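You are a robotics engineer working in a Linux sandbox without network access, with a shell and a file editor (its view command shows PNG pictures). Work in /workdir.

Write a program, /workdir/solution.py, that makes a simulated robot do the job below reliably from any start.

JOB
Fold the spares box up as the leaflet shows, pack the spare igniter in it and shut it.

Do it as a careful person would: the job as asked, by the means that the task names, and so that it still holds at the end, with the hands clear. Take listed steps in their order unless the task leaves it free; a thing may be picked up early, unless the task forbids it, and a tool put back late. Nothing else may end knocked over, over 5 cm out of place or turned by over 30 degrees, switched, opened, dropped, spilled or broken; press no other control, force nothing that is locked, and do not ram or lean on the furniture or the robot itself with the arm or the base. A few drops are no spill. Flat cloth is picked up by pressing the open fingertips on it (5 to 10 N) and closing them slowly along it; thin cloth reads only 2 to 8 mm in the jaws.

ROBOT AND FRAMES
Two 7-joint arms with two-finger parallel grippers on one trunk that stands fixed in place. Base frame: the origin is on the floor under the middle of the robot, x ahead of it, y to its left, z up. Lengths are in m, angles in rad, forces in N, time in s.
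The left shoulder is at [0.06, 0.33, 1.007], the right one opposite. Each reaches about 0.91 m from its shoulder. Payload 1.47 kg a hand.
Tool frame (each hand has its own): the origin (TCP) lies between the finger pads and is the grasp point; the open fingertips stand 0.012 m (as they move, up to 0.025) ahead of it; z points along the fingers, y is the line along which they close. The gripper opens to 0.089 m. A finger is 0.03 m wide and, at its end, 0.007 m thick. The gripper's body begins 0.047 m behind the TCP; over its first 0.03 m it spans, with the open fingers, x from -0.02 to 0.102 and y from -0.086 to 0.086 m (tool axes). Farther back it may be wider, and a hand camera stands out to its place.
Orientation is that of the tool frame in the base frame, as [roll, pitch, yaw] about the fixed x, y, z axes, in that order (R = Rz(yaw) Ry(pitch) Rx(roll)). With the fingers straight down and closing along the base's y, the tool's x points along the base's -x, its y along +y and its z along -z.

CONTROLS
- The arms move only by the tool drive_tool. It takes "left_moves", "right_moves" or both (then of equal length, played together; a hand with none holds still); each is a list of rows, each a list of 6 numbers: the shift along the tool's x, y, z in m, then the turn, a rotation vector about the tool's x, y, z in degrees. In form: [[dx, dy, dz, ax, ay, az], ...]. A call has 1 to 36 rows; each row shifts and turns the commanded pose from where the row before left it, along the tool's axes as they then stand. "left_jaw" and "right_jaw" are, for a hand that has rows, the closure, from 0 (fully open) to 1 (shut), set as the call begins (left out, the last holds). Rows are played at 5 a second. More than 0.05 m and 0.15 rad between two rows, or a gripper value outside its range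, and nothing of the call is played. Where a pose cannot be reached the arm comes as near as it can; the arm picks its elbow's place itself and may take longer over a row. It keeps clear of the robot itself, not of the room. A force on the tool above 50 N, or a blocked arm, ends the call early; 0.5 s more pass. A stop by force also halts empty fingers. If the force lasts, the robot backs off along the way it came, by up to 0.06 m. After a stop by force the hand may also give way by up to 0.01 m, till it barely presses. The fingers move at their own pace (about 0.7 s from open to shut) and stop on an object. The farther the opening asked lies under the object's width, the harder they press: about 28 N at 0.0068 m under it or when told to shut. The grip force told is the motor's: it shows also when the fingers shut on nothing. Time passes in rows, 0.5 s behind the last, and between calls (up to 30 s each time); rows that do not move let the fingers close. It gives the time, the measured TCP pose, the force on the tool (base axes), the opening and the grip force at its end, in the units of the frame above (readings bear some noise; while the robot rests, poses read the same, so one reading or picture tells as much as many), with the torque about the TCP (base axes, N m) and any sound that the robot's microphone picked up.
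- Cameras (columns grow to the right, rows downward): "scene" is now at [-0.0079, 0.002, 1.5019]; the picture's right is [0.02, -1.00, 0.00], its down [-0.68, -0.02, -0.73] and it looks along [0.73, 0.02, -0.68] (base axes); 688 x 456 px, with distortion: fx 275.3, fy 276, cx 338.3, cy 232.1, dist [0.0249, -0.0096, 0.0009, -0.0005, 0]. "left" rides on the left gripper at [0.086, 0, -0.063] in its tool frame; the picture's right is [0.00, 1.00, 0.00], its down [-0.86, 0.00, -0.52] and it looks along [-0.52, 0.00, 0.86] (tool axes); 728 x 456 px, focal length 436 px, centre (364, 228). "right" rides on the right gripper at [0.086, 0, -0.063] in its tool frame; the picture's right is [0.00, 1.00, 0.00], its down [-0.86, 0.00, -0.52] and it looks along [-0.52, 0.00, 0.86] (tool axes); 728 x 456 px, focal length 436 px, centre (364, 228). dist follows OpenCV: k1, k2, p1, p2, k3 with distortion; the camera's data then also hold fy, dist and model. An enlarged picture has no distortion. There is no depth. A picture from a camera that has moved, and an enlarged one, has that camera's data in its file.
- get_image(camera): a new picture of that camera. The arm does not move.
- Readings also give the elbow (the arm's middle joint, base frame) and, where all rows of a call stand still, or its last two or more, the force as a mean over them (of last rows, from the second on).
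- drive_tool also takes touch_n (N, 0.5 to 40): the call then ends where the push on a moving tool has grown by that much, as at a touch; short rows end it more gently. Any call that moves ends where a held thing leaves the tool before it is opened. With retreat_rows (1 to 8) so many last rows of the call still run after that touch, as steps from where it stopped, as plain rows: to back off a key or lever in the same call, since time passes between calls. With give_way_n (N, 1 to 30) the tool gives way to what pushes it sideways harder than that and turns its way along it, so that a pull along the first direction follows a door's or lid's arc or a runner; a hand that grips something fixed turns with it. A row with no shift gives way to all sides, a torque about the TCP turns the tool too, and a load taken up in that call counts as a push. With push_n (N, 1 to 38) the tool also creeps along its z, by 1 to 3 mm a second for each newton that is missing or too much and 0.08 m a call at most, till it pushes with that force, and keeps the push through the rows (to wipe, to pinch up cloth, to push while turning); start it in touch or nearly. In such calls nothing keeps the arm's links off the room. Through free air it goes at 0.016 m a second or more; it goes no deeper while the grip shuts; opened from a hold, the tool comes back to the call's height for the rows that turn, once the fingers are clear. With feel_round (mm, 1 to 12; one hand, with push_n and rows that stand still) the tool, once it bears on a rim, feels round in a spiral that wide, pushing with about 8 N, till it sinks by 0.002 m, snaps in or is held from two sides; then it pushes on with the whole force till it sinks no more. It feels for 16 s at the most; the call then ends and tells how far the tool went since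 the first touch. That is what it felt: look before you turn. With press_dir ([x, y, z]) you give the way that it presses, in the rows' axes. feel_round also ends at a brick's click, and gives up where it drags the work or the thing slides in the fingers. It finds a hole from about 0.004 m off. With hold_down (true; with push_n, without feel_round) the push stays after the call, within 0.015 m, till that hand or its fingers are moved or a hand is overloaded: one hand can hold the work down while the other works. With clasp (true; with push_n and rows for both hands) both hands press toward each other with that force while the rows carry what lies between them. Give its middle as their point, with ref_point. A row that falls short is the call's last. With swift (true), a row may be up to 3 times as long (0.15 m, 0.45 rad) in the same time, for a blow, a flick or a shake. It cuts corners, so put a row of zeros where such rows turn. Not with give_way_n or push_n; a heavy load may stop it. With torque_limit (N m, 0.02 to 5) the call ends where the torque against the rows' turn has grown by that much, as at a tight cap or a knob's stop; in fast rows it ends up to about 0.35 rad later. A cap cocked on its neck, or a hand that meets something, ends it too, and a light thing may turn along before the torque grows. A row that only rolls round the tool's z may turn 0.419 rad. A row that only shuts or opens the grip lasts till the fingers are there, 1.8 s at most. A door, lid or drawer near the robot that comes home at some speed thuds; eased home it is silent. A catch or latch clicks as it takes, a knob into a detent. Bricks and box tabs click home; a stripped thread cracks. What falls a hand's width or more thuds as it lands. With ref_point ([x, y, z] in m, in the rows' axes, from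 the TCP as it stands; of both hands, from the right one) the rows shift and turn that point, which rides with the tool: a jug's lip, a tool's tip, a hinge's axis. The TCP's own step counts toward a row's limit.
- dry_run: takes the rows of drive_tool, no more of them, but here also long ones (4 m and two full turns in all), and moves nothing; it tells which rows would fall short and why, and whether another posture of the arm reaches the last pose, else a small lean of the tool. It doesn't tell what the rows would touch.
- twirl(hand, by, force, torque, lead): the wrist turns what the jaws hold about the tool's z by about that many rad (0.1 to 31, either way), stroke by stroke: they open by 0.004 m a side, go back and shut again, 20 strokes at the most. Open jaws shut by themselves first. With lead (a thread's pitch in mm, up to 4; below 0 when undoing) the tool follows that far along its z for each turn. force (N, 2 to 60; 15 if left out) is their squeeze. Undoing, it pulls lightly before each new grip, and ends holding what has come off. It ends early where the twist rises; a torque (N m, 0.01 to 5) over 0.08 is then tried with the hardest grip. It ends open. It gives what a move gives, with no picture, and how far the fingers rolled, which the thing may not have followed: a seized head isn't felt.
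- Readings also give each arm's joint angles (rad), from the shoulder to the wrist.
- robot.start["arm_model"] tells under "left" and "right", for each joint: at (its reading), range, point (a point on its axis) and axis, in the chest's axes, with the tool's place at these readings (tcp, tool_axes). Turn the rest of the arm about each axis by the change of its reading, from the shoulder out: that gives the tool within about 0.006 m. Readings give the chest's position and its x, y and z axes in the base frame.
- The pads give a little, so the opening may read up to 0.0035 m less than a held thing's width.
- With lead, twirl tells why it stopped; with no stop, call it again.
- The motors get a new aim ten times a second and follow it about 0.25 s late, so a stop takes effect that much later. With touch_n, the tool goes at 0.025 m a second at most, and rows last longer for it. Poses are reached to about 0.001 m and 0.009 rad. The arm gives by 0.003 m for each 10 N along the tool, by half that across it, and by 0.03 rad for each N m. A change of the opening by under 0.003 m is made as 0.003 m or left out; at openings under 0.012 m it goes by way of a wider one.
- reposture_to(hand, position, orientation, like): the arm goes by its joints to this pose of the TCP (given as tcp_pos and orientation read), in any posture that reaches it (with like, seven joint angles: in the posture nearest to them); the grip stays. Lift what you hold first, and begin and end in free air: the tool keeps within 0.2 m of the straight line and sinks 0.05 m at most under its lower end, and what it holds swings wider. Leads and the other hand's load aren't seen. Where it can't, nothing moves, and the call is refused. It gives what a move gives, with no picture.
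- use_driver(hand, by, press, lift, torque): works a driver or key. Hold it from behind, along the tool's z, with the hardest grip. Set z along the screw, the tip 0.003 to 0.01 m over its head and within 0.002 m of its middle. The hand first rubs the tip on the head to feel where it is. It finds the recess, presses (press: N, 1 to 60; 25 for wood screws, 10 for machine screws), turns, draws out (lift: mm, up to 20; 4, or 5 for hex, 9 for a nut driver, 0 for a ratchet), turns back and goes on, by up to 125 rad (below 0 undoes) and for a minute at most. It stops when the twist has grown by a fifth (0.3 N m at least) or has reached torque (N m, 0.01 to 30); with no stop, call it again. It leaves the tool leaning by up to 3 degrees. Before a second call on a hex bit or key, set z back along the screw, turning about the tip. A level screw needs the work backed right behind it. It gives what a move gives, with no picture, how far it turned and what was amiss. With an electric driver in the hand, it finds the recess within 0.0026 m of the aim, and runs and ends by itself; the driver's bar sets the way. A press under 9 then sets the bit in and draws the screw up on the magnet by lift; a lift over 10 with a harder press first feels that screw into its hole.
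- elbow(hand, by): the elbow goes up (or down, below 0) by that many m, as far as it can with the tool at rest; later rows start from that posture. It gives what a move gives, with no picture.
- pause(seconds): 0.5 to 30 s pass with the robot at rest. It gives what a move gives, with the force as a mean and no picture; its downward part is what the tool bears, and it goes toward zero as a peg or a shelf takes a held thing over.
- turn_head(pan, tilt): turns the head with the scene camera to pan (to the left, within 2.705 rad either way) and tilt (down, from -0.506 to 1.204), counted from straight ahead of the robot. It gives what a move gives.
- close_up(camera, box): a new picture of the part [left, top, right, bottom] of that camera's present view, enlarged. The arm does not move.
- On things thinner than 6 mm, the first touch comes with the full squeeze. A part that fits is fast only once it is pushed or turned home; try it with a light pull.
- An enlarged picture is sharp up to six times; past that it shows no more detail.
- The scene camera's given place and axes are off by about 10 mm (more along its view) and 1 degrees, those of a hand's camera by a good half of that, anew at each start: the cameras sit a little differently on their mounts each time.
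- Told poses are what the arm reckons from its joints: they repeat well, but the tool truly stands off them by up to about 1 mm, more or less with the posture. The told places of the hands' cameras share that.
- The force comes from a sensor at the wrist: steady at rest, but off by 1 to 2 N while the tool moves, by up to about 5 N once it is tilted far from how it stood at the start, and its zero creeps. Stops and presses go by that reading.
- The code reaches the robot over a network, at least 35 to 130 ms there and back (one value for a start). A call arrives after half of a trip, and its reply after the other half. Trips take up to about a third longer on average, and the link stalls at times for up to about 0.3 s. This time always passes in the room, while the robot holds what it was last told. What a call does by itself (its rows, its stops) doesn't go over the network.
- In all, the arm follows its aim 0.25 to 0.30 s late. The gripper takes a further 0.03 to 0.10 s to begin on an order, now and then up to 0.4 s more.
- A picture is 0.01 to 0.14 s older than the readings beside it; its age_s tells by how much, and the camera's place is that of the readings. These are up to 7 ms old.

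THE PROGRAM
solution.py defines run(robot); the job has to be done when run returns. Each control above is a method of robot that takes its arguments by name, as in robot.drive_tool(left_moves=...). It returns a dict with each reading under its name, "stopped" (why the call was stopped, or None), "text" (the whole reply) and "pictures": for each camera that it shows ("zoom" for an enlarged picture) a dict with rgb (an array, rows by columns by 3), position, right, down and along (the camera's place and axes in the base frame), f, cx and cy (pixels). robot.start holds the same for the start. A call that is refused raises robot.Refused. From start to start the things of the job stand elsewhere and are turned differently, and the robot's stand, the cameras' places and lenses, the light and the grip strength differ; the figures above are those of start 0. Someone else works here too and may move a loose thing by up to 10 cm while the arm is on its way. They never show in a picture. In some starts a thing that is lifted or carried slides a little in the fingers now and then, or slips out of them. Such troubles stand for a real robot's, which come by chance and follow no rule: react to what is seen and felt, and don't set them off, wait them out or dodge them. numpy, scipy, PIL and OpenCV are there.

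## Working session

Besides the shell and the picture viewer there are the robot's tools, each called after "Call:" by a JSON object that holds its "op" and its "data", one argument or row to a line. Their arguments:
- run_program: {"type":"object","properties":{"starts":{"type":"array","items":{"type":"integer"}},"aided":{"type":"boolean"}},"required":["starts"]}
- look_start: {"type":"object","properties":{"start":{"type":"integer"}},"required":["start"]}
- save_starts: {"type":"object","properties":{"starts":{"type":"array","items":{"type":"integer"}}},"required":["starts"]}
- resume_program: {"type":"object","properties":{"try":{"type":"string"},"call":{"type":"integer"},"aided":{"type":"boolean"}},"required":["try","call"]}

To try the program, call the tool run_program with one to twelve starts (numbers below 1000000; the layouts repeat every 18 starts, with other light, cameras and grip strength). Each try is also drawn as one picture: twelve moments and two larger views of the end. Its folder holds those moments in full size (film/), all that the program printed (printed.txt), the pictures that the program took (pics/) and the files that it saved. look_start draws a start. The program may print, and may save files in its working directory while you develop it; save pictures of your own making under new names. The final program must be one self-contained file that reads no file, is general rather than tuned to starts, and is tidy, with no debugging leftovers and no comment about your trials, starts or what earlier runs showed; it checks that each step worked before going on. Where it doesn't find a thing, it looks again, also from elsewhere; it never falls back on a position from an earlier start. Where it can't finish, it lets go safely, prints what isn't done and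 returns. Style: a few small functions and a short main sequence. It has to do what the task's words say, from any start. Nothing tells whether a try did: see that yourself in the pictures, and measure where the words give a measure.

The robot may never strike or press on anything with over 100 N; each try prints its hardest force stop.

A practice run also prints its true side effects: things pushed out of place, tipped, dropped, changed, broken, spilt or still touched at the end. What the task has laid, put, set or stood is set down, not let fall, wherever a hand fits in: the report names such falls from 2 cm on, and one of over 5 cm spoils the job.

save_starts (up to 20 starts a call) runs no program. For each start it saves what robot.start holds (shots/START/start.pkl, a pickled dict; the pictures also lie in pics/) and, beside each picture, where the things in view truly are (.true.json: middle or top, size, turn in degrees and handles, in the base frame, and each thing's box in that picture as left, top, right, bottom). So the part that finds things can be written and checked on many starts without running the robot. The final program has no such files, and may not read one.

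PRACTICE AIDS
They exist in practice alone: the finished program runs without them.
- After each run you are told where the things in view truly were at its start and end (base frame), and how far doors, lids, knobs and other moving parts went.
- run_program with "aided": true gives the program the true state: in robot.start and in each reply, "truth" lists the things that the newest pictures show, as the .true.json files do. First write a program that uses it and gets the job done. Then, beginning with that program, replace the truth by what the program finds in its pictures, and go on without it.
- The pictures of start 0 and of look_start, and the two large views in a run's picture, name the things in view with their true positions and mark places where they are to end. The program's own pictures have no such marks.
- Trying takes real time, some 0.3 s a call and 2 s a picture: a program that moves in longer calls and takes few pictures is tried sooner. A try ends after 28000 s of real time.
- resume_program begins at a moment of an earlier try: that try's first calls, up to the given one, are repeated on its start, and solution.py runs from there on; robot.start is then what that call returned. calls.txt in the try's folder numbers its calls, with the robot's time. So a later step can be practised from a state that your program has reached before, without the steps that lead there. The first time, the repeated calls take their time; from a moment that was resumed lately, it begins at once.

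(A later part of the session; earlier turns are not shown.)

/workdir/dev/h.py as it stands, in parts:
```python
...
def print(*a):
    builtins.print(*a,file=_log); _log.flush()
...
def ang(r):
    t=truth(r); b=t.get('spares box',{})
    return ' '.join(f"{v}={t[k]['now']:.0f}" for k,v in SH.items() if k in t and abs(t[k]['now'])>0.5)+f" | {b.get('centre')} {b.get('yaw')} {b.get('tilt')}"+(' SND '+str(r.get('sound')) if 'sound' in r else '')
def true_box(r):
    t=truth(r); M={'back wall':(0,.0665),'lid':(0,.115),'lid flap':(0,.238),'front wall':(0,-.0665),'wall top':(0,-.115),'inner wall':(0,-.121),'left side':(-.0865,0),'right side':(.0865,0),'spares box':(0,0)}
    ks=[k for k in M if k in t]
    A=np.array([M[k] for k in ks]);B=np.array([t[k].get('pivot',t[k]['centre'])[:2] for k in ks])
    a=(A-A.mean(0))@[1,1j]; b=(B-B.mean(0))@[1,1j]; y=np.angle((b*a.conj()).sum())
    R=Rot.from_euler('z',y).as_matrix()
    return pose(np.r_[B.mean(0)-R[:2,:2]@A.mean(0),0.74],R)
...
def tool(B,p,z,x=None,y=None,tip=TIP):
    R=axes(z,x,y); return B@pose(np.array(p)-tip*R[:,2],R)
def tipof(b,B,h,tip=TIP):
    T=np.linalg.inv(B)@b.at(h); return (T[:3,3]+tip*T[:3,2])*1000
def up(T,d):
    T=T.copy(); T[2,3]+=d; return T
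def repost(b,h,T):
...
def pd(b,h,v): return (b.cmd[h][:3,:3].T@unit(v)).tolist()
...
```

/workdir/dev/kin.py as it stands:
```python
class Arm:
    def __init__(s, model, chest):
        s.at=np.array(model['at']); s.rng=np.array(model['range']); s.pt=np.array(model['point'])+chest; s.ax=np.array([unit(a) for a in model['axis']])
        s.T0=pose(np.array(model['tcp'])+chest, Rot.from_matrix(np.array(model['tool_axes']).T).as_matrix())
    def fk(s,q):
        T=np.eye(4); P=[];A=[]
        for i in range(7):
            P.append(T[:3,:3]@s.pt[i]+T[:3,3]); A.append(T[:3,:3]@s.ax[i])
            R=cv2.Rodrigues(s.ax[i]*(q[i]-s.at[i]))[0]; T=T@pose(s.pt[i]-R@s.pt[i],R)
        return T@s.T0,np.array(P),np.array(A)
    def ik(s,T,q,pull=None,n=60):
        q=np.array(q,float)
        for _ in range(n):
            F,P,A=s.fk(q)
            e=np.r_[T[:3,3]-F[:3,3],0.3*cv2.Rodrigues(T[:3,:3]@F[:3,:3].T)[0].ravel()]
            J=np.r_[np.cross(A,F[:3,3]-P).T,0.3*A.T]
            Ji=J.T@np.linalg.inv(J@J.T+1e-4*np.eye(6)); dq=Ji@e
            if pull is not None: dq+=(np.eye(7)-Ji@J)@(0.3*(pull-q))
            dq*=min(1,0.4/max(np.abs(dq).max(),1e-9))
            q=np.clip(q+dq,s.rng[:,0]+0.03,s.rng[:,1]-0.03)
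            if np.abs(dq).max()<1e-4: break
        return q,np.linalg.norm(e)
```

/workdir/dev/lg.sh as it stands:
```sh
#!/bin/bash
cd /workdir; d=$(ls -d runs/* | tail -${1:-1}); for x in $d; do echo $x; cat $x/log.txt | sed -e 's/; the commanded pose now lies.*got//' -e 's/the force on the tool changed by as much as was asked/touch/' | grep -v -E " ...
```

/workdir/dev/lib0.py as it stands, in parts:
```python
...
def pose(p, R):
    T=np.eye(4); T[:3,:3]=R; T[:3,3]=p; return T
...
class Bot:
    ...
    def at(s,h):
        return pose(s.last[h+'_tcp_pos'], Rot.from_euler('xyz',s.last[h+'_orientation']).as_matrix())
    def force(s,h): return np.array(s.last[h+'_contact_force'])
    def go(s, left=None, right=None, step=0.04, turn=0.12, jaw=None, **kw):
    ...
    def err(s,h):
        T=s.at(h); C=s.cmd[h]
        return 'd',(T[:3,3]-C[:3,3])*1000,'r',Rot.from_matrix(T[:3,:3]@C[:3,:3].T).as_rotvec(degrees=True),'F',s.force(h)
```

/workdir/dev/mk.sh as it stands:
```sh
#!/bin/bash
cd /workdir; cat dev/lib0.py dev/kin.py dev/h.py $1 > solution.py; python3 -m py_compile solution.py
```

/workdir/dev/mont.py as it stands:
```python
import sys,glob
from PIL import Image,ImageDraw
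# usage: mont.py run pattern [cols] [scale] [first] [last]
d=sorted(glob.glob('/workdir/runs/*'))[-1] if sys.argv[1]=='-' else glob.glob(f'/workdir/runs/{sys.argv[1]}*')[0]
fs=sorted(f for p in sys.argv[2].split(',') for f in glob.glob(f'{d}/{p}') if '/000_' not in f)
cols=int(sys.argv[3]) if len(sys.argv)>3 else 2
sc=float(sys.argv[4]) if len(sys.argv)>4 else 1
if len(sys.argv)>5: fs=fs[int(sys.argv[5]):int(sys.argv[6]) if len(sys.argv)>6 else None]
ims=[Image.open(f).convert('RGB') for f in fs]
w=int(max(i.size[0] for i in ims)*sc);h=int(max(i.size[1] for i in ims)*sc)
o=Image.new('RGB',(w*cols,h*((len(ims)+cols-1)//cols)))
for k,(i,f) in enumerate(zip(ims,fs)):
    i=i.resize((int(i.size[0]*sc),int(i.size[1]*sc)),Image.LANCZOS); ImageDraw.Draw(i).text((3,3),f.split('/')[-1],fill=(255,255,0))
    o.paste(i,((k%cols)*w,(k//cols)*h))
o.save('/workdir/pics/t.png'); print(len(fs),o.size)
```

Call:
{"op": "run_program", "data": {
  "starts": [0],
  "aided": true
}}

```text
start 0: the program ran to its end; ended at 22 s after 18 calls; force stops 0; side effects: none; picture: runs/007_start0/film.png
truly, at the start (base frame, m): spares box middle [0.573, 0.169, 0.741], turned 28.0 degrees; spare igniter middle [0.673, -0.118, 0.756], turned 15.0 degrees; spares box inside top [0.573, 0.17, 0.743], turned 28.0 degrees; spares box lid flap middle [0.454, 0.397, 0.741], turned to 0.0 degrees (shut 90.0, open 0.0)
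truly, at the end (base frame, m): spares box middle [0.573, 0.169, 0.741], turned 28.0 degrees; spare igniter middle [0.673, -0.118, 0.756], turned 15.0 degrees; spares box inside top [0.573, 0.17, 0.743], turned 28.0 degrees; spares box left front ear middle [0.518, 0.036, 0.741], turned to -0.0 degrees (shut 90.0, open 0.0); spares box left side middle [0.475, 0.118, 0.741], turned to 0.0 degrees (shut 90.0, open 0.0); spares box inner wall middle [0.641, 0.04, 0.741], turned to 0.0 degrees (shut 90.0, open 0.0); spares box wall top middle [0.628, 0.064, 0.741], turned to -0.0 degrees (shut 90.0, open 0.0); spares box front wall middle [0.615, 0.088, 0.741], turned to -0.0 degrees (shut 90.0, open 0.0); spares box left back ear middle [0.434, 0.198, 0.741], turned to 0.0 degrees (shut 90.0, open 0.0); spares box back wall middle [0.531, 0.249, 0.741], turned to -0.0 degrees (shut 90.0, open 0.0); spares box left lid wing middle [0.402, 0.281, 0.741], turned to 0.0 degrees (shut 90.0, open 0.0); spares box right front ear middle [0.714, 0.138, 0.741], turned to -0.0 degrees (shut 90.0, open 0.0); spares box lid middle [0.492, 0.325, 0.741], turned to -0.0 degrees (shut 90.0, open 0.0); spares box right side middle [0.672, 0.22, 0.741], turned to 0.0 degrees (shut 90.0, open 0.0); spares box right back ear middle [0.63, 0.3, 0.741], turned to 0.0 degrees (shut 90.0, open 0.0); spares box lid flap middle [0.454, 0.397, 0.741], turned to 0.0 degrees (shut 90.0, open 0.0)
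truly, parts that move: spares box lid flap turns from 90 (shut) to 0 (open) degrees: 0 at the start, 0 to 0 on the way, 0 at the end; spares box left front ear turns from 90 (shut) to 0 (open) degrees: -0 at the start, -0 to -0 on the way, -0 at the end; spares box left side turns from 90 (shut) to 0 (open) degrees: 0 at the start, 0 to 0 on the way, 0 at the end; spares box inner wall turns from 90 (shut) to 0 (open) degrees: 0 at the start, 0 to 0 on the way, 0 at the end; spares box wall top turns from 90 (shut) to 0 (open) degrees: -0 at the start, -0 to -0 on the way, -0 at the end; spares box front wall turns from 90 (shut) to 0 (open) degrees: -0 at the start, -0 to -0 on the way, -0 at the end; spares box left back ear turns from 90 (shut) to 0 (open) degrees: 0 at the start, 0 to 0 on the way, 0 at the end; spares box back wall turns from 90 (shut) to 0 (open) degrees: -0 at the start, -0 to -0 on the way, -0 at the end
```

```bash
cd /workdir; dev/lg.sh; d=$(ls -d runs/* | tail -1); f=$(ls $d/pics/*left.png | tail -2 | sed 's/.*pics/pics/' | paste -sd,); python3 dev/mont.py - "pics/*zoom.png,$f" 2 1; for f in $d/pics/*zoom.json; do cat $f; echo; done
```

```text
runs/007_start0
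repost right [ 0.5144 -0.034  -0.0715  2.3378  0.8593  0.7505  1.3907] [0.415, -0.035, 0.028, 2.337, 0.859, 0.75, 1.395] ('d', array([ 0. , -0.2,  0.3]), 'r', array([-0.2135, -0.0189, -0.1396]), 'F', array([-0.7, -0.6,  1.8]))
repost left [-0.109   0.7999  0.1639  2.0836 -1.6137 -1.3896  0.268 ] [-1.274, 1.419, 1.421, 2.51, 0.342, 0.368, -1.99] ('d', array([0.1   , 0.256 , 0.0061]), 'r', array([-0.0105,  0.045 ,  0.1278]), 'F', array([ 0.2,  0.3, -0.3]))
0.0268
6 (1456, 1368)
{"position": [0.4493, 0.1169, 1.0117], "right": [-1.0, -0.0023, 0.0025], "down": [-0.0034, 0.5733, -0.8194], "along": [0.0004, -0.8194, -0.5733], "f": 1378.4, "cx": 370.3, "cy": 341.9, "age_s": 0.114}
{"position": [0.4493, 0.1169, 1.0117], "right": [-1.0, -0.0023, 0.0025], "down": [-0.0034, 0.5733, -0.8194], "along": [0.0004, -0.8194, -0.5733], "f": 1378.4, "cx": 370.3, "cy": 341.9, "age_s": 0.089}
{"position": [0.4493, 0.1169, 1.0117], "right": [-1.0, -0.0023, 0.0025], "down": [-0.0034, 0.5733, -0.8194], "along": [0.0004, -0.8194, -0.5733], "f": 1378.4, "cx": 696.3, "cy": 417.9, "age_s": 0.084}
{"position": [0.4493, 0.1169, 1.0117], "right": [-1.0, -0.0023, 0.0025], "down": [-0.0034, 0.5733, -0.8194], "along": [0.0004, -0.8194, -0.5733], "f": 1378.4, "cx": 370.3, "cy": 341.9, "age_s": 0.094}
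```

View /workdir/pics/t.png

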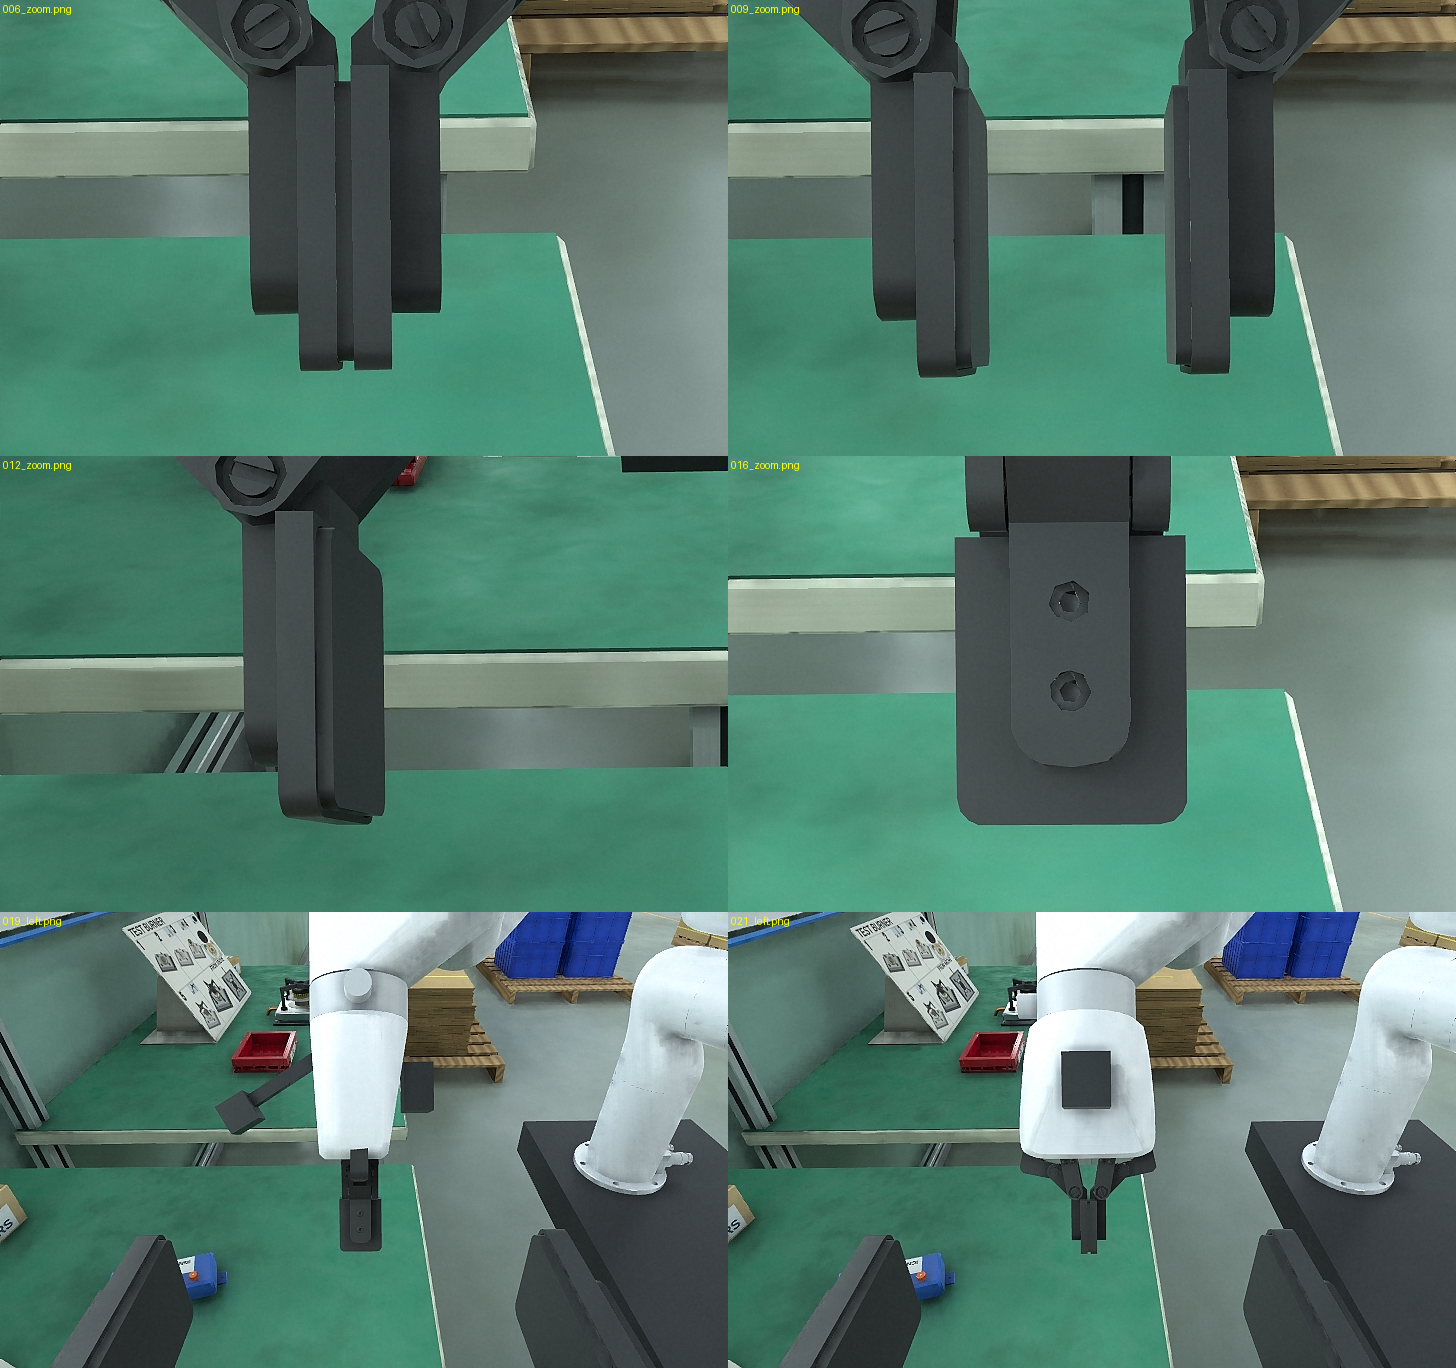

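```bash
cd /workdir; cat > dev/e1.py <<'E'
HALF=0.0444
def fing(B,p,lean,n=(1,0,0)):
    # inner pad's tip edge at p, pad facing n (horizontal), tool leaning by lean
    n=np.array(n,float); z=n*sin(lean)+[0,0,-cos(lean)]; m=n*cos(lean)+[0,0,sin(lean)]
    return tool(B,np.array(p)+HALF*m,z,x=[0,-1,0],tip=0.012)
def padof(b,B,h):
    T=np.linalg.inv(B)@b.at(h); y=T[:3,1]*np.sign(T[0,1]); return (T[:3,3]+0.012*T[:3,2]-HALF*y)*1000
def run(robot):
    b=Bot(robot); B=true_box(robot.start)
    H=tool(B,[0,0.055,0.003],[0,-0.5,-1],x=[0,1,0])
    repost(b,'left',up(H,0.15))
    P=fing(B,[-0.145,-0.03,0],rad(5))
    repost(b,'right',up(P,0.15))
    b.go(left=up(H,0.02),right=up(P,0.02),jaw={'left':1,'right':0})
    b.go(left=up(H,-0.01),touch_n=3,step=0.005); print(tipof(b,B,'left'))
    b.go(left=[b.cmd['left']]*5,push_n=15,hold_down=True,press_dir=pd(b,'left',[0,0,-1])); print(b.force('left'),tipof(b,B,'left'),ang(b.last))
    for lean in (5,10,16):
        lean=rad(lean); P=fing(B,[-0.145,-0.03,0],lean); print('lean',lean)
        b.go(right=up(P,0.02)); 
        b.go(right=up(P,-0.01),touch_n=2,step=0.002); print(padof(b,B,'right'),b.force('right'))
        z0=padof(b,B,'right')[2]/1000
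        b.go(right=fing(B,[-0.125,-0.03,z0+0.0002],lean),touch_n=3,step=0.002); print(padof(b,B,'right'),b.force('right'),ang(b.last))
        b.go(right=[b.cmd['right']]*3,push_n=4,press_dir=pd(b,'right',B[:3,0])); print(padof(b,B,'right'),b.force('right'),ang(b.last))
        for k in range(4):
            b.go(right=up(b.cmd['right'],0.004),step=0.001,push_n=4,press_dir=pd(b,'right',B[:3,0])); print(padof(b,B,'right'),b.force('right'),b.force('left'),ang(b.last))
        robot.get_image(camera='right')
        b.go(right=up(fing(B,[-0.145,-0.03,0],lean),0.02)); print(ang(b.last))
E
dev/mk.sh dev/e1.py
```

```text
(no output)
```

Call:
{"op": "run_program", "data": {
  "starts": [8],
  "aided": true
}}

```text
start 8: the program ran to its end; ended at 57 s after 35 calls; force stops 0; side effects: spares is still touched; spares back is still touched; picture: runs/008_start8/film.png
truly, at the start (base frame, m): spares box middle [0.561, 0.11, 0.741], turned 14.0 degrees; spare igniter middle [0.523, -0.232, 0.756], turned -156.0 degrees; spares box inside top [0.56, 0.111, 0.743], turned 14.0 degrees; spares box back wall middle [0.539, 0.198, 0.741], turned to -0.0 degrees (shut 90.0, open 0.0); spares box left back ear middle [0.432, 0.171, 0.741], turned to 0.0 degrees (shut 90.0, open 0.0); spares box lid middle [0.519, 0.281, 0.741], turned to -0.0 degrees (shut 90.0, open 0.0); spares box left lid wing middle [0.421, 0.26, 0.741], turned to 0.0 degrees (shut 90.0, open 0.0); spares box left side middle [0.453, 0.083, 0.741], turned to 0.0 degrees (shut 90.0, open 0.0); spares box lid flap middle [0.499, 0.36, 0.741], turned to 0.0 degrees (shut 90.0, open 0.0); spares box right back ear middle [0.646, 0.224, 0.741], turned to 0.0 degrees (shut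 90.0, open 0.0); spares box right lid wing middle [0.615, 0.308, 0.741], turned to 0.0 degrees (shut 90.0, open 0.0); spares box right side middle [0.668, 0.136, 0.741], turned to 0.0 degrees (shut 90.0, open 0.0); spares box front wall middle [0.582, 0.022, 0.741], turned to -0.0 degrees (shut 90.0, open 0.0); spares box left front ear middle [0.475, -0.006, 0.741], turned to -0.0 degrees (shut 90.0, open 0.0); spares box wall top middle [0.589, -0.005, 0.741], turned to -0.0 degrees (shut 90.0, open 0.0); spares box inner wall middle [0.595, -0.031, 0.741], turned to 0.0 degrees (shut 90.0, open 0.0)
truly, at the end (base frame, m): spares box middle [0.563, 0.11, 0.741], turned 14.0 degrees; spare igniter middle [0.523, -0.232, 0.756], turned -156.0 degrees; spares box inside top [0.562, 0.112, 0.743], turned 14.0 degrees; spares box back wall middle [0.54, 0.198, 0.741], turned to 0.1 degrees (shut 90.0, open 0.0); spares box left side middle [0.456, 0.082, 0.741], turned to 0.0 degrees (shut 90.0, open 0.0); spares box left front ear middle [0.479, -0.007, 0.742], turned to -0.0 degrees (shut 90.0, open 0.0); spares box right back ear middle [0.647, 0.225, 0.742], turned to 1.1 degrees (shut 90.0, open 0.0); spares box lid middle [0.519, 0.281, 0.742], turned to -0.0 degrees (shut 90.0, open 0.0); spares box left back ear middle [0.433, 0.17, 0.742], turned to 1.1 degrees (shut 90.0, open 0.0); spares box right side middle [0.67, 0.138, 0.742], turned to 0.1 degrees (shut 90.0, open 0.0); spares box front wall middle [0.585, 0.022, 0.742], turned to 0.0 degrees (shut 90.0, open 0.0); spares box wall top middle [0.592, -0.004, 0.742], turned to -0.1 degrees (shut 90.0, open 0.0); spares box right lid wing middle [0.615, 0.308, 0.742], turned to -0.0 degrees (shut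 90.0, open 0.0); spares box left lid wing middle [0.421, 0.258, 0.742], turned to -0.0 degrees (shut 90.0, open 0.0); spares box inner wall middle [0.599, -0.031, 0.742], turned to -0.0 degrees (shut 90.0, open 0.0); spares box right front ear middle [0.693, 0.048, 0.742], turned to -0.0 degrees (shut 90.0, open 0.0)
truly, parts that move: spares box back wall turns from 90 (shut) to 0 (open) degrees: -0 at the start, -0 to 5 on the way, 0.1 at the end; spares box left back ear turns from 90 (shut) to 0 (open) degrees: 0 at the start, 0 to 4.3 on the way, 1.1 at the end; spares box lid turns from 90 (shut) to 0 (open) degrees: -0 at the start, -0 to -0 on the way, -0 at the end; spares box left lid wing turns from 90 (shut) to 0 (open) degrees: 0 at the start, 0 to 0 on the way, -0 at the end; spares box left side turns from 90 (shut) to 0 (open) degrees: 0 at the start, 0 to 7.2 on the way, 0 at the end; spares box lid flap turns from 90 (shut) to 0 (open) degrees: 0 at the start, 0 to 0 on the way, 0 at the end; spares box right back ear turns from 90 (shut) to 0 (open) degrees: 0 at the start, 0 to 4.7 on the way, 1.1 at the end; spares box right lid wing turns from 90 (shut) to 0 (open) degrees: 0 at the start, 0 to 0 on the way, -0 at the end
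```

```bash
cd /workdir; dev/lg.sh; python3 dev/mont.py - 'pics/*.png' 3 0.6
```

```text
runs/008_start8
repost left [ 0.415   0.0892 -0.2463  2.1713  0.6451  0.796   1.5444] [0.461, 0.093, -0.295, 2.169, 0.656, 0.801, 1.531] ('d', array([ 0.3567,  0.1558, -0.6607]), 'r', array([-0.2351, -0.0886, -0.2486]), 'F', array([0.4, 0.1, 0.5]))
repost right [ 0.9617  0.3172 -0.2124  1.8425  0.0294  0.9131  2.0733] [1.005, 0.321, -0.262, 1.841, 0.054, 0.915, 2.056] ('d', array([0.6782, 0.0183, 0.1759]), 'r', array([0.1164, 0.2456, 0.0569]), 'F', array([-0.1, -0.1, -0.1]))
STOP stopped in row 5 (left hand): touch
[ 0.6135 54.2584  8.8435]
[ 0.2  0.7 14.6] [ 4.2252 53.7225  8.112 ]  | [0.561, 0.11, 0.741] 14.0 0
lean 0.08726646259971647
STOP stopped in row 12 (right hand): touch
[-145.2927  -30.1084    0.7348] [ 0.3 -0.1  0. ]
STOP stopped in row 9 (right hand): touch
[-133.8426  -30.8725    1.4348] [-0.1 -0.3  0.1]  | [0.561, 0.11, 0.741] 14.0 0
[-133.581   -30.8098    1.1512] [-3.4 -2.1  1.9]  | [0.561, 0.11, 0.741] 14.0 0
[-133.5502  -30.7662    3.5645] [-2.5 -1.2 -0.7] [ 0.6  0.7 14.5] LS=3 | [0.561, 0.11, 0.742] 14.0 0
[-132.8535  -30.7708    7.4511] [-4.  -1.8 -0.5] [ 0.8  0.6 14.2] BW=2 rbe=2 lbe=1 LS=4 | [0.561, 0.11, 0.743] 14.0 2
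[-132.2977  -30.7189   12.1213] [-2.7 -1.  -0.9] [ 0.3  0.8 14.6] BW=4 rbe=4 lbe=3 LS=5 | [0.562, 0.11, 0.746] 14.0 4
[-132.0557  -30.5726   15.4213] [-2.8 -0.9 -1.2] [ 0.6  0.7 14.6] BW=5 rbe=5 lbe=4 LS=6 | [0.562, 0.11, 0.747] 14.0 5
rbe=1 lbe=1 | [0.562, 0.11, 0.742] 14.0 0
lean 0.17453292519943295
STOP stopped in row 12 (right hand): touch
[-141.9749  -29.4164    1.1282] [0.4 0.3 0.1]
STOP stopped in row 7 (right hand): touch
[-132.6342  -30.3812    1.2282] [-0.1  0.   0.3] rbe=1 lbe=1 | [0.562, 0.11, 0.742] 14.0 0
[-132.3489  -30.2592    1.0949] [-4.3 -2.1  2.2] rbe=1 lbe=1 | [0.562, 0.11, 0.742] 14.0 0
[-132.0965  -30.2632    3.1701] [-3.4 -1.  -0.5] [ 0.7  0.5 14.4] rbe=1 lbe=1 LS=3 | [0.562, 0.11, 0.742] 14.0 0
[-131.6364  -30.1068    8.0703] [-2.9 -0.5 -1.2] [ 0.7  0.4 14.2] BW=2 rbe=2 lbe=1 LS=6 | [0.562, 0.11, 0.743] 14.0 2
[-131.0778  -30.3475   10.8703] [-3.5 -2.2 -1.2] [ 0.7  0.6 14.3] BW=3 rbe=3 lbe=2 LS=7 | [0.563, 0.11, 0.745] 14.0 3
[-126.3721  -29.8399   17.962 ] [0.3 0.1 0.2] [ 0.7  0.4 14.3] rbe=1 lbe=1 | [0.563, 0.11, 0.742] 14.0 0
rbe=1 lbe=1 | [0.563, 0.11, 0.742] 14.0 0
lean 0.2792526803190927
STOP stopped in row 11 (right hand): touch
[-145.6303  -30.6167    1.8709] [0.  0.3 0.2]
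STOP stopped in row 11 (right hand): touch
[-130.7164  -30.2672    3.0922] [0.4 0.6 2.1] rbe=1 lbe=1 | [0.563, 0.11, 0.741] 14.0 0
[-127.5133  -29.8672    3.7896] [-2.1 -1.1  4.3] rbe=1 lbe=1 | [0.563, 0.11, 0.741] 14.0 0
[-123.7807  -30.357     6.0135] [0.7 0.4 0.1] [ 0.3  0.3 14.6] rbe=1 lbe=1 | [0.563, 0.11, 0.741] 14.0 0
[-116.2621  -30.3574   10.5135] [0.  0.2 0. ] [ 0.4  0.6 14.7] rbe=1 lbe=1 | [0.563, 0.11, 0.741] 14.0 0
[-109.3021  -30.1171   14.3135] [0.3 0.2 0.3] [ 0.2  0.3 14.6] rbe=1 lbe=1 | [0.563, 0.11, 0.741] 14.0 0
[-102.2449  -29.9007   18.4135] [0.2 0.2 0. ] [ 0.4  0.3 14.5] rbe=1 lbe=1 | [0.563, 0.11, 0.741] 14.0 0
rbe=1 lbe=1 | [0.563, 0.11, 0.741] 14.0 0
3 (1308, 273)
```

```bash
cd /workdir; cat > dev/e1.py <<'E'
HALF=0.0444
def fing(B,p,lean,n=(1,0,0),half=HALF,tip=0.012):
    n=np.array(n,float); z=n*sin(lean)+[0,0,-cos(lean)]; m=n*cos(lean)+[0,0,sin(lean)]
    return tool(B,np.array(p)+half*m,z,x=[0,-1,0],tip=tip)
def padof(b,B,h):
    T=np.linalg.inv(B)@b.at(h); y=T[:3,1]*np.sign(T[0,1]); return (T[:3,3]+0.012*T[:3,2]-HALF*y)*1000
def run(robot):
    b=Bot(robot); B=true_box(robot.start)
    H=tool(B,[0.02,0.01,0.003],[0,-0.8,-1],x=[0,1,0])
    repost(b,'left',up(H,0.15))
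    Y=-0.02
    lean=rad(6);P=fing(B,[-0.145,Y,0],lean)
    repost(b,'right',up(P,0.15))
    b.go(left=up(H,0.02),right=up(P,0.02),jaw={'left':1,'right':0})
    b.go(left=up(H,-0.01),touch_n=3,step=0.005); print(tipof(b,B,'left'))
    b.go(left=[b.cmd['left']]*5,push_n=15,hold_down=True,press_dir=pd(b,'left',[0,0,-1])); print(b.force('left'),tipof(b,B,'left'),ang(b.last))
    b.go(right=up(P,-0.01),touch_n=2,step=0.002); print(padof(b,B,'right'),b.force('right'))
    z0=padof(b,B,'right')[2]/1000
    b.go(right=fing(B,[-0.125,Y,z0+0.0002],lean),touch_n=3,step=0.002); print(padof(b,B,'right'),b.force('right'),ang(b.last))
    b.go(right=[b.cmd['right']]*3,push_n=5,press_dir=pd(b,'right',B[:3,0])); print(padof(b,B,'right'),b.force('right'),ang(b.last))
    for k in range(6):
        a=rad(6*k+3)
        b.go(right=b.cmd['right']@pose(b.cmd['right'][:3,:3].T@B[:3,:3]@(0.005*np.array([sin(a),0,cos(a)])),np.eye(3)),step=0.001,push_n=5,press_dir=pd(b,'right',B[:3,:3]@[cos(a),0,-sin(a)])); print(padof(b,B,'right'),b.force('right'),b.force('left'),ang(b.last))
    def arc(a,r=0.04): a=rad(a); return [-0.0865-r*cos(a)-0.0015*sin(a),Y,0.0015+r*sin(a)-0.0015*cos(a)]
    b.go(right=[fing(B,[-0.0865-0.048*cos(rad(a)),Y,0.048*sin(rad(a))-0.002-0.0002*(a-35)],lean) for a in (40,45,50,55,60,65,70)]); print(padof(b,B,'right'),b.force('right'),ang(b.last))
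    robot.get_image(camera='right')
    b.go(right=fing(B,[-0.15,Y,0.03],lean)); print('released',ang(b.last))
    b.last=robot.pause(seconds=5); print('5 s',ang(b.last))
    b.go(right=fing(B,[-0.15,Y,0.07],lean))
    def cf(p): return fing(B,p,rad(25),half=-0.006,tip=0.025)
    b.go(right=cf([-0.15,Y,0.07]),jaw={'right':1}); b.go(right=cf([-0.15,Y,0.012]))
    for top in (90,105,120,135,150):
        for a in list(range(30,top-9,20))+[top]:
            b.go(right=cf(arc(a)),step=0.01); print(a,b.force('right'),b.last['right_torque'],ang(b.last))
        b.go(right=[cf(arc(a)) for a in range(top,20,-15)],step=0.01); print('released',top,ang(b.last))
        b.last=robot.pause(seconds=5); print('5 s',ang(b.last))
    b.last=robot.pause(seconds=30); print('35 s',ang(b.last))
    robot.get_image(camera='right')
    robot.get_image(camera='left')
E
dev/mk.sh dev/e1.py
```

```text
(no output)
```

Call:
{"op": "run_program", "data": {
  "starts": [8],
  "aided": true
}}

```text
start 8: the program ran to its end; ended at 146 s after 62 calls; force stops 0; side effects: spares is still touched; picture: runs/009_start8/film.png
truly, at the start (base frame, m): spares box middle [0.561, 0.11, 0.741], turned 14.0 degrees; spare igniter middle [0.523, -0.232, 0.756], turned -156.0 degrees; spares box inside top [0.56, 0.111, 0.743], turned 14.0 degrees; spares box back wall middle [0.539, 0.198, 0.741], turned to -0.0 degrees (shut 90.0, open 0.0); spares box left back ear middle [0.432, 0.171, 0.741], turned to 0.0 degrees (shut 90.0, open 0.0); spares box lid middle [0.519, 0.281, 0.741], turned to -0.0 degrees (shut 90.0, open 0.0); spares box left lid wing middle [0.421, 0.26, 0.741], turned to 0.0 degrees (shut 90.0, open 0.0); spares box left side middle [0.453,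 0.083, 0.741], turned to 0.0 degrees (shut 90.0, open 0.0); spares box lid flap middle [0.499, 0.36, 0.741], turned to 0.0 degrees (shut 90.0, open 0.0); spares box right back ear middle [0.646, 0.224, 0.741], turned to 0.0 degrees (shut 90.0, open 0.0); spares box right lid wing middle [0.615, 0.308, 0.741], turned to 0.0 degrees (shut 90.0, open 0.0); spares box right side middle [0.668, 0.136, 0.741], turned to 0.0 degrees (shut 90.0, open 0.0); spares box front wall middle [0.582, 0.022, 0.741], turned to -0.0 degrees (shut 90.0, open 0.0); spares box left front ear middle [0.475, -0.006, 0.741], turned to -0.0 degrees (shut 90.0, open 0.0); spares box wall top middle [0.589, -0.005, 0.741], turned to -0.0 degrees (shut 90.0, open 0.0); spares box inner wall middle [0.595, -0.031, 0.741], turned to 0.0 degrees (shut 90.0, open 0.0)
truly, at the end (base frame, m): spares box middle [0.566, 0.109, 0.741], turned 14.0 degrees; spare igniter middle [0.523, -0.232, 0.756], turned -156.0 degrees; spares box inside top [0.566, 0.111, 0.743], turned 14.0 degrees; spares box left side middle [0.459, 0.083, 0.742], turned to 0.0 degrees (shut 90.0, open 0.0); spares box back wall middle [0.544, 0.197, 0.741], turned to 0.1 degrees (shut 90.0, open 0.0); spares box left front ear middle [0.482, -0.007, 0.742], turned to -0.0 degrees (shut 90.0, open 0.0); spares box right side middle [0.674, 0.136, 0.742], turned to 0.1 degrees (shut 90.0, open 0.0); spares box right back ear middle [0.652, 0.224, 0.742], turned to 0.1 degrees (shut 90.0, open 0.0); spares box left back ear middle [0.437, 0.17, 0.742], turned to 0.1 degrees (shut 90.0, open 0.0); spares box front wall middle [0.588, 0.021, 0.741], turned to -0.0 degrees (shut 90.0, open 0.0); spares box wall top middle [0.595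, -0.005, 0.742], turned to -0.0 degrees (shut 90.0, open 0.0); spares box right front ear middle [0.696, 0.047, 0.742], turned to -0.0 degrees (shut 90.0, open 0.0); spares box lid middle [0.524, 0.28, 0.742], turned to -0.1 degrees (shut 90.0, open 0.0); spares box inner wall middle [0.602, -0.031, 0.742], turned to -0.0 degrees (shut 90.0, open 0.0); spares box right lid wing middle [0.62, 0.307, 0.742], turned to -0.0 degrees (shut 90.0, open 0.0); spares box left lid wing middle [0.426, 0.259, 0.742], turned to -0.0 degrees (shut 90.0, open 0.0)
truly, parts that move: spares box back wall turns from 90 (shut) to 0 (open) degrees: -0 at the start, -0 to 0.1 on the way, 0.1 at the end; spares box left back ear turns from 90 (shut) to 0 (open) degrees: 0 at the start, 0 to 0.1 on the way, 0.1 at the end; spares box lid turns from 90 (shut) to 0 (open) degrees: -0 at the start, -0.1 to -0 on the way, -0.1 at the end; spares box left lid wing turns from 90 (shut) to 0 (open) degrees: 0 at the start, 0 to 0 on the way, -0 at the end; spares box left side turns from 90 (shut) to 0 (open) degrees: 0 at the start, 0 to 12.8 on the way, 0 at the end; spares box lid flap turns from 90 (shut) to 0 (open) degrees: 0 at the start, 0 to 0 on the way, 0 at the end; spares box right back ear turns from 90 (shut) to 0 (open) degrees: 0 at the start, 0 to 0.1 on the way, 0.1 at the end; spares box right lid wing turns from 90 (shut) to 0 (open) degrees: 0 at the start, 0 to 0 on the way, -0 at the end
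```

```bash
cd /workdir; dev/lg.sh; python3 dev/mont.py - 'pics/*.png' 3 0.6
```

```text
runs/009_start8
repost left [ 0.375   0.1965 -0.2112  2.095   0.978   0.817   1.3001] [0.398, 0.199, -0.237, 2.094, 0.986, 0.822, 1.297] ('d', array([ 0.2254, -0.0506, -0.3217]), 'r', array([-0.1428,  0.038 ,  0.0802]), 'F', array([ 0.3, -0.4,  0.4]))
repost right [ 0.9838  0.3226 -0.2164  1.8374  0.0195  0.8989  2.0981] [0.981, 0.325, -0.209, 1.836, 0.014, 0.901, 2.108] ('d', array([-0.2527,  0.577 , -0.2753]), 'r', array([-0.1402,  0.0912, -0.2873]), 'F', array([ 0.5,  0. , -0.2]))
STOP stopped in row 4 (left hand): touch
[19.8459 10.3999 11.6824]
[-5.2  1.7 15. ] [20.5922  9.5822 11.1764]  | [0.562, 0.109, 0.741] 14.0 0
STOP stopped in row 12 (right hand): touch
[-145.4827  -18.993     1.016 ] [0.6 0.  0. ]
STOP stopped in row 8 (right hand): touch
[-133.8067  -19.3929    1.0302] [-0.1 -0.2 -0.1]  | [0.562, 0.109, 0.741] 14.0 0
[-131.3015  -19.8308    1.231 ] [-3.7 -1.9  1.2]  | [0.563, 0.109, 0.741] 14.0 0
[-129.5791  -19.9629    3.6311] [-4.1 -2.3 -0.8] [-1.3  0.8 15. ] LS=3 | [0.565, 0.109, 0.741] 14.0 0
[-128.7545  -19.9603    8.1311] [-3.6 -2.  -1.9] [ 0.   0.8 14.2] LS=9 | [0.565, 0.11, 0.741] 14.0 0
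[-127.2741  -20.2549   11.7313] [-4.7 -2.  -2.2] [ 1.2  1.1 13.7] LS=13 | [0.566, 0.11, 0.741] 14.0 0
[-119.6257  -19.8084   19.416 ] [ 0.3 -0.1  0. ] [ 0.7  1.  15.3]  | [0.567, 0.11, 0.741] 14.0 0
[-109.8514  -19.8502   18.816 ] [0.3 0.2 0.3] [ 0.8  1.3 15.3]  | [0.567, 0.11, 0.741] 14.0 0
[-100.6835  -19.8453   19.216 ] [ 0.2  0.3 -0.1] [ 1.2  1.3 15.2]  | [0.567, 0.11, 0.741] 14.0 0
[-102.4007  -20.6689   34.8586] [0.2 0.4 0.1]  | [0.567, 0.11, 0.741] 14.0 0
released  | [0.567, 0.11, 0.741] 14.0 0
5 s  | [0.567, 0.11, 0.741] 14.0 0
30 [ 0.2 -0.1  0.4] [0.01, 0.05, 0.01]  | [0.567, 0.11, 0.741] 14.0 0
50 [0.  0.5 0.3] [-0.07, 0.02, -0.04]  | [0.567, 0.11, 0.741] 14.0 0
70 [0.3 0.8 0.3] [-0.1, 0.04, -0.04]  | [0.567, 0.11, 0.741] 14.0 0
90 [0.2 0.2 0.2] [-0.02, 0.02, -0.01]  | [0.567, 0.11, 0.741] 14.0 0
released 90  | [0.567, 0.11, 0.741] 14.0 0
5 s  | [0.567, 0.11, 0.741] 14.0 0
30 [ 0.3 -0.2  0.1] [0.02, 0.04, 0.02]  | [0.567, 0.11, 0.741] 14.0 0
50 [0.2 0.4 0.4] [-0.05, 0.04, -0.02]  | [0.567, 0.11, 0.741] 14.0 0
70 [0.3 0.2 0.2] [-0.03, 0.04, -0.01]  | [0.567, 0.11, 0.741] 14.0 0
90 [0.  0.6 0.2] [-0.07, 0.01, -0.04]  | [0.567, 0.11, 0.741] 14.0 0
105 [0.1 0.1 0.5] [-0.02, 0.03, 0.0]  | [0.567, 0.11, 0.741] 14.0 0
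released 105  | [0.567, 0.11, 0.741] 14.0 0
5 s  | [0.566, 0.11, 0.741] 14.0 0
30 [0.4 0.4 0.3] [-0.05, 0.07, -0.02]  | [0.566, 0.11, 0.741] 14.0 0
50 [0.2 0.1 0.1] [-0.03, 0.04, -0.01]  | [0.566, 0.11, 0.741] 14.0 0
70 [0.1 0.4 0.3] [-0.05, 0.04, -0.02]  | [0.566, 0.11, 0.741] 14.0 0
90 [0.5 0.4 0.5] [-0.06, 0.1, -0.01]  | [0.566, 0.11, 0.741] 14.0 0
110 [0.2 0.1 0.2] [-0.01, 0.03, 0.0]  | [0.566, 0.11, 0.741] 14.0 0
120 [0.2 0.2 0.3] [-0.03, 0.03, -0.01]  | [0.566, 0.11, 0.741] 14.0 0
released 120  | [0.566, 0.11, 0.741] 14.0 0
5 s  | [0.566, 0.11, 0.741] 14.0 0
30 [0.3 0.3 0.4] [-0.05, 0.07, -0.01]  | [0.566, 0.11, 0.741] 14.0 0
50 [0.4 0.4 0.5] [-0.07, 0.09, -0.02]  | [0.566, 0.11, 0.741] 14.0 0
70 [0.2 0.3 0.1] [-0.03, 0.03, -0.01]  | [0.566, 0.11, 0.741] 14.0 0
90 [0.  0.3 0. ] [-0.04, -0.01, -0.01]  | [0.566, 0.11, 0.741] 14.0 0
110 [0.3 0.2 0.3] [-0.03, 0.05, -0.01]  | [0.566, 0.11, 0.741] 14.0 0
135 [0.3 0.4 0.2] [-0.05, 0.04, -0.02]  | [0.566, 0.11, 0.741] 14.0 0
released 135  | [0.566, 0.11, 0.741] 14.0 0
5 s  | [0.566, 0.11, 0.741] 14.0 0
30 [0.3 0.1 0.2] [-0.01, 0.05, 0.01]  | [0.566, 0.11, 0.741] 14.0 0
50 [0.5 0.3 0.3] [-0.04, 0.08, -0.01]  | [0.566, 0.11, 0.741] 14.0 0
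70 [0.7 0.1 0.2] [-0.03, 0.1, 0.0]  | [0.566, 0.11, 0.741] 14.0 0
90 [0.4 0.2 0.1] [-0.02, 0.05, -0.01]  | [0.566, 0.109, 0.741] 14.0 0
110 [0.3 0.4 0.1] [-0.05, 0.04, -0.01]  | [0.566, 0.109, 0.741] 14.0 0
130 [0.7 0.4 0.3] [-0.05, 0.1, 0.0]  | [0.566, 0.109, 0.741] 14.0 0
150 [ 0.1 -0.1  0.3] [0.01, 0.03, 0.01]  | [0.566, 0.109, 0.741] 14.0 0
released 150  | [0.566, 0.109, 0.741] 14.0 0
5 s  | [0.566, 0.109, 0.741] 14.0 0
35 s  | [0.566, 0.109, 0.741] 14.0 0
3 (1308, 273)
```

```bash
cd /workdir; python3 - <<'E'
s=open('dev/e1.py').read()
i=s.index('def run')
open('dev/e1.py','w').write(s[:i]+'''
def mv(T,B,d):
    T=T.copy(); T[:3,3]+=B[:3,:3]@d; return T
def run(robot):
    b=Bot(robot); B=true_box(robot.start)
    H=tool(B,[0.02,0.01,0.003],[-0.15,0,-1],x=[1,0,0])
    H=tool(B,[0.025,0.02,0.003],[0,-0.15,-1],x=[0,1,0])
    repost(b,'left',up(H,0.15))
    Y=-0.02
    lean=rad(6);P=fing(B,[-0.145,Y,0],lean)
    repost(b,'right',up(P,0.15))
    b.go(left=up(H,0.02),right=up(P,0.02),jaw={'left':1,'right':0}); print(b.err('left'),b.err('right'))
    b.go(left=up(H,-0.01),touch_n=3,step=0.005); print(tipof(b,B,'left'))
    b.go(left=[b.cmd['left']]*5,push_n=30,hold_down=True,press_dir=pd(b,'left',[0,0,-1])); print(b.force('left'),tipof(b,B,'left'),ang(b.last))
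    b.go(right=up(P,-0.01),touch_n=2,step=0.002); print(padof(b,B,'right'),b.force('right'))
    z0=padof(b,B,'right')[2]/1000
    b.go(right=fing(B,[-0.125,Y,z0-0.0002],lean),touch_n=4,step=0.002); print(padof(b,B,'right'),b.force('right'),ang(b.last))
    N=12
    b.go(right=[b.cmd['right']]*3,push_n=N,press_dir=pd(b,'right',B[:3,0])); print(padof(b,B,'right'),b.force('right'),ang(b.last))
    for k in range(6):
        a=rad(7*k+3)
        b.go(right=mv(b.cmd['right'],B,0.006*np.array([sin(a),0,cos(a)])),step=0.002,push_n=N,press_dir=pd(b,'right',B[:3,:3]@[cos(a),0,-sin(a)])); print(padof(b,B,'right'),B[:3,:3].T@b.force('right'),tipof(b,B,'left'),b.force('left'),ang(b.last))
    robot.get_image(camera='right')
    b.go(right=fing(B,[-0.16,Y,0.03],lean)); print('released',ang(b.last))
    b.last=robot.pause(seconds=5); print('5 s',ang(b.last))
''')
E
dev/mk.sh dev/e1.py
```

```text
(no output)
```

Call:
{"op": "run_program", "data": {
  "starts": [8],
  "aided": true
}}

```text
start 8: the program ran to its end; ended at 38 s after 17 calls; force stops 1, the hardest at 50 N; side effects: spares is still touched; picture: runs/010_start8/film.png
truly, at the start (base frame, m): spares box middle [0.561, 0.11, 0.741], turned 14.0 degrees; spare igniter middle [0.523, -0.232, 0.756], turned -156.0 degrees; spares box inside top [0.56, 0.111, 0.743], turned 14.0 degrees; spares box back wall middle [0.539, 0.198, 0.741], turned to -0.0 degrees (shut 90.0, open 0.0); spares box left back ear middle [0.432, 0.171, 0.741], turned to 0.0 degrees (shut 90.0, open 0.0); spares box lid middle [0.519, 0.281, 0.741], turned to -0.0 degrees (shut 90.0, open 0.0); spares box left lid wing middle [0.421, 0.26, 0.741], turned to 0.0 degrees (shut 90.0, open 0.0); spares box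 left side middle [0.453, 0.083, 0.741], turned to 0.0 degrees (shut 90.0, open 0.0); spares box lid flap middle [0.499, 0.36, 0.741], turned to 0.0 degrees (shut 90.0, open 0.0); spares box right back ear middle [0.646, 0.224, 0.741], turned to 0.0 degrees (shut 90.0, open 0.0); spares box right lid wing middle [0.615, 0.308, 0.741], turned to 0.0 degrees (shut 90.0, open 0.0); spares box right side middle [0.668, 0.136, 0.741], turned to 0.0 degrees (shut 90.0, open 0.0); spares box front wall middle [0.582, 0.022, 0.741], turned to -0.0 degrees (shut 90.0, open 0.0); spares box left front ear middle [0.475, -0.006, 0.741], turned to -0.0 degrees (shut 90.0, open 0.0); spares box wall top middle [0.589, -0.005, 0.741], turned to -0.0 degrees (shut 90.0, open 0.0); spares box inner wall middle [0.595, -0.031, 0.741], turned to 0.0 degrees (shut 90.0, open 0.0)
truly, at the end (base frame, m): spares box middle [0.587, 0.12, 0.741], turned 16.0 degrees; spare igniter middle [0.523, -0.232, 0.756], turned -156.0 degrees; spares box inside top [0.587, 0.121, 0.743], turned 16.0 degrees; spares box left side middle [0.481, 0.089, 0.742], turned to 0.0 degrees (shut 90.0, open 0.0); spares box back wall middle [0.562, 0.207, 0.741], turned to 0.0 degrees (shut 90.0, open 0.0); spares box left front ear middle [0.507, 0.0, 0.742], turned to 0.0 degrees (shut 90.0, open 0.0); spares box front wall middle [0.612, 0.032, 0.742], turned to 0.0 degrees (shut 90.0, open 0.0); spares box right side middle [0.693, 0.15, 0.742], turned to 0.1 degrees (shut 90.0, open 0.0); spares box left back ear middle [0.456, 0.175, 0.742], turned to 0.1 degrees (shut 90.0, open 0.0); spares box right back ear middle [0.668, 0.237, 0.742], turned to 0.2 degrees (shut 90.0, open 0.0); spares box wall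 top middle [0.62, 0.006, 0.742], turned to -0.0 degrees (shut 90.0, open 0.0); spares box right front ear middle [0.719, 0.062, 0.742], turned to -0.0 degrees (shut 90.0, open 0.0); spares box lid middle [0.538, 0.289, 0.741], turned to -0.0 degrees (shut 90.0, open 0.0); spares box inner wall middle [0.628, -0.02, 0.742], turned to -0.0 degrees (shut 90.0, open 0.0); spares box right lid wing middle [0.633, 0.319, 0.742], turned to 0.0 degrees (shut 90.0, open 0.0); spares box left lid wing middle [0.441, 0.264, 0.742], turned to 0.0 degrees (shut 90.0, open 0.0)
truly, parts that move: spares box back wall turns from 90 (shut) to 0 (open) degrees: -0 at the start, -0 to 0.1 on the way, 0 at the end; spares box left back ear turns from 90 (shut) to 0 (open) degrees: 0 at the start, 0 to 0.1 on the way, 0.1 at the end; spares box lid turns from 90 (shut) to 0 (open) degrees: -0 at the start, -0.1 to -0 on the way, -0 at the end; spares box left lid wing turns from 90 (shut) to 0 (open) degrees: 0 at the start, 0 to 0 on the way, 0 at the end; spares box left side turns from 90 (shut) to 0 (open) degrees: 0 at the start, 0 to 0.1 on the way, 0 at the end; spares box lid flap turns from 90 (shut) to 0 (open) degrees: 0 at the start, 0 to 0 on the way, 0 at the end; spares box right back ear turns from 90 (shut) to 0 (open) degrees: 0 at the start, 0 to 0.2 on the way, 0.2 at the end; spares box right lid wing turns from 90 (shut) to 0 (open) degrees: 0 at the start, 0 to 0 on the way, 0 at the end
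```

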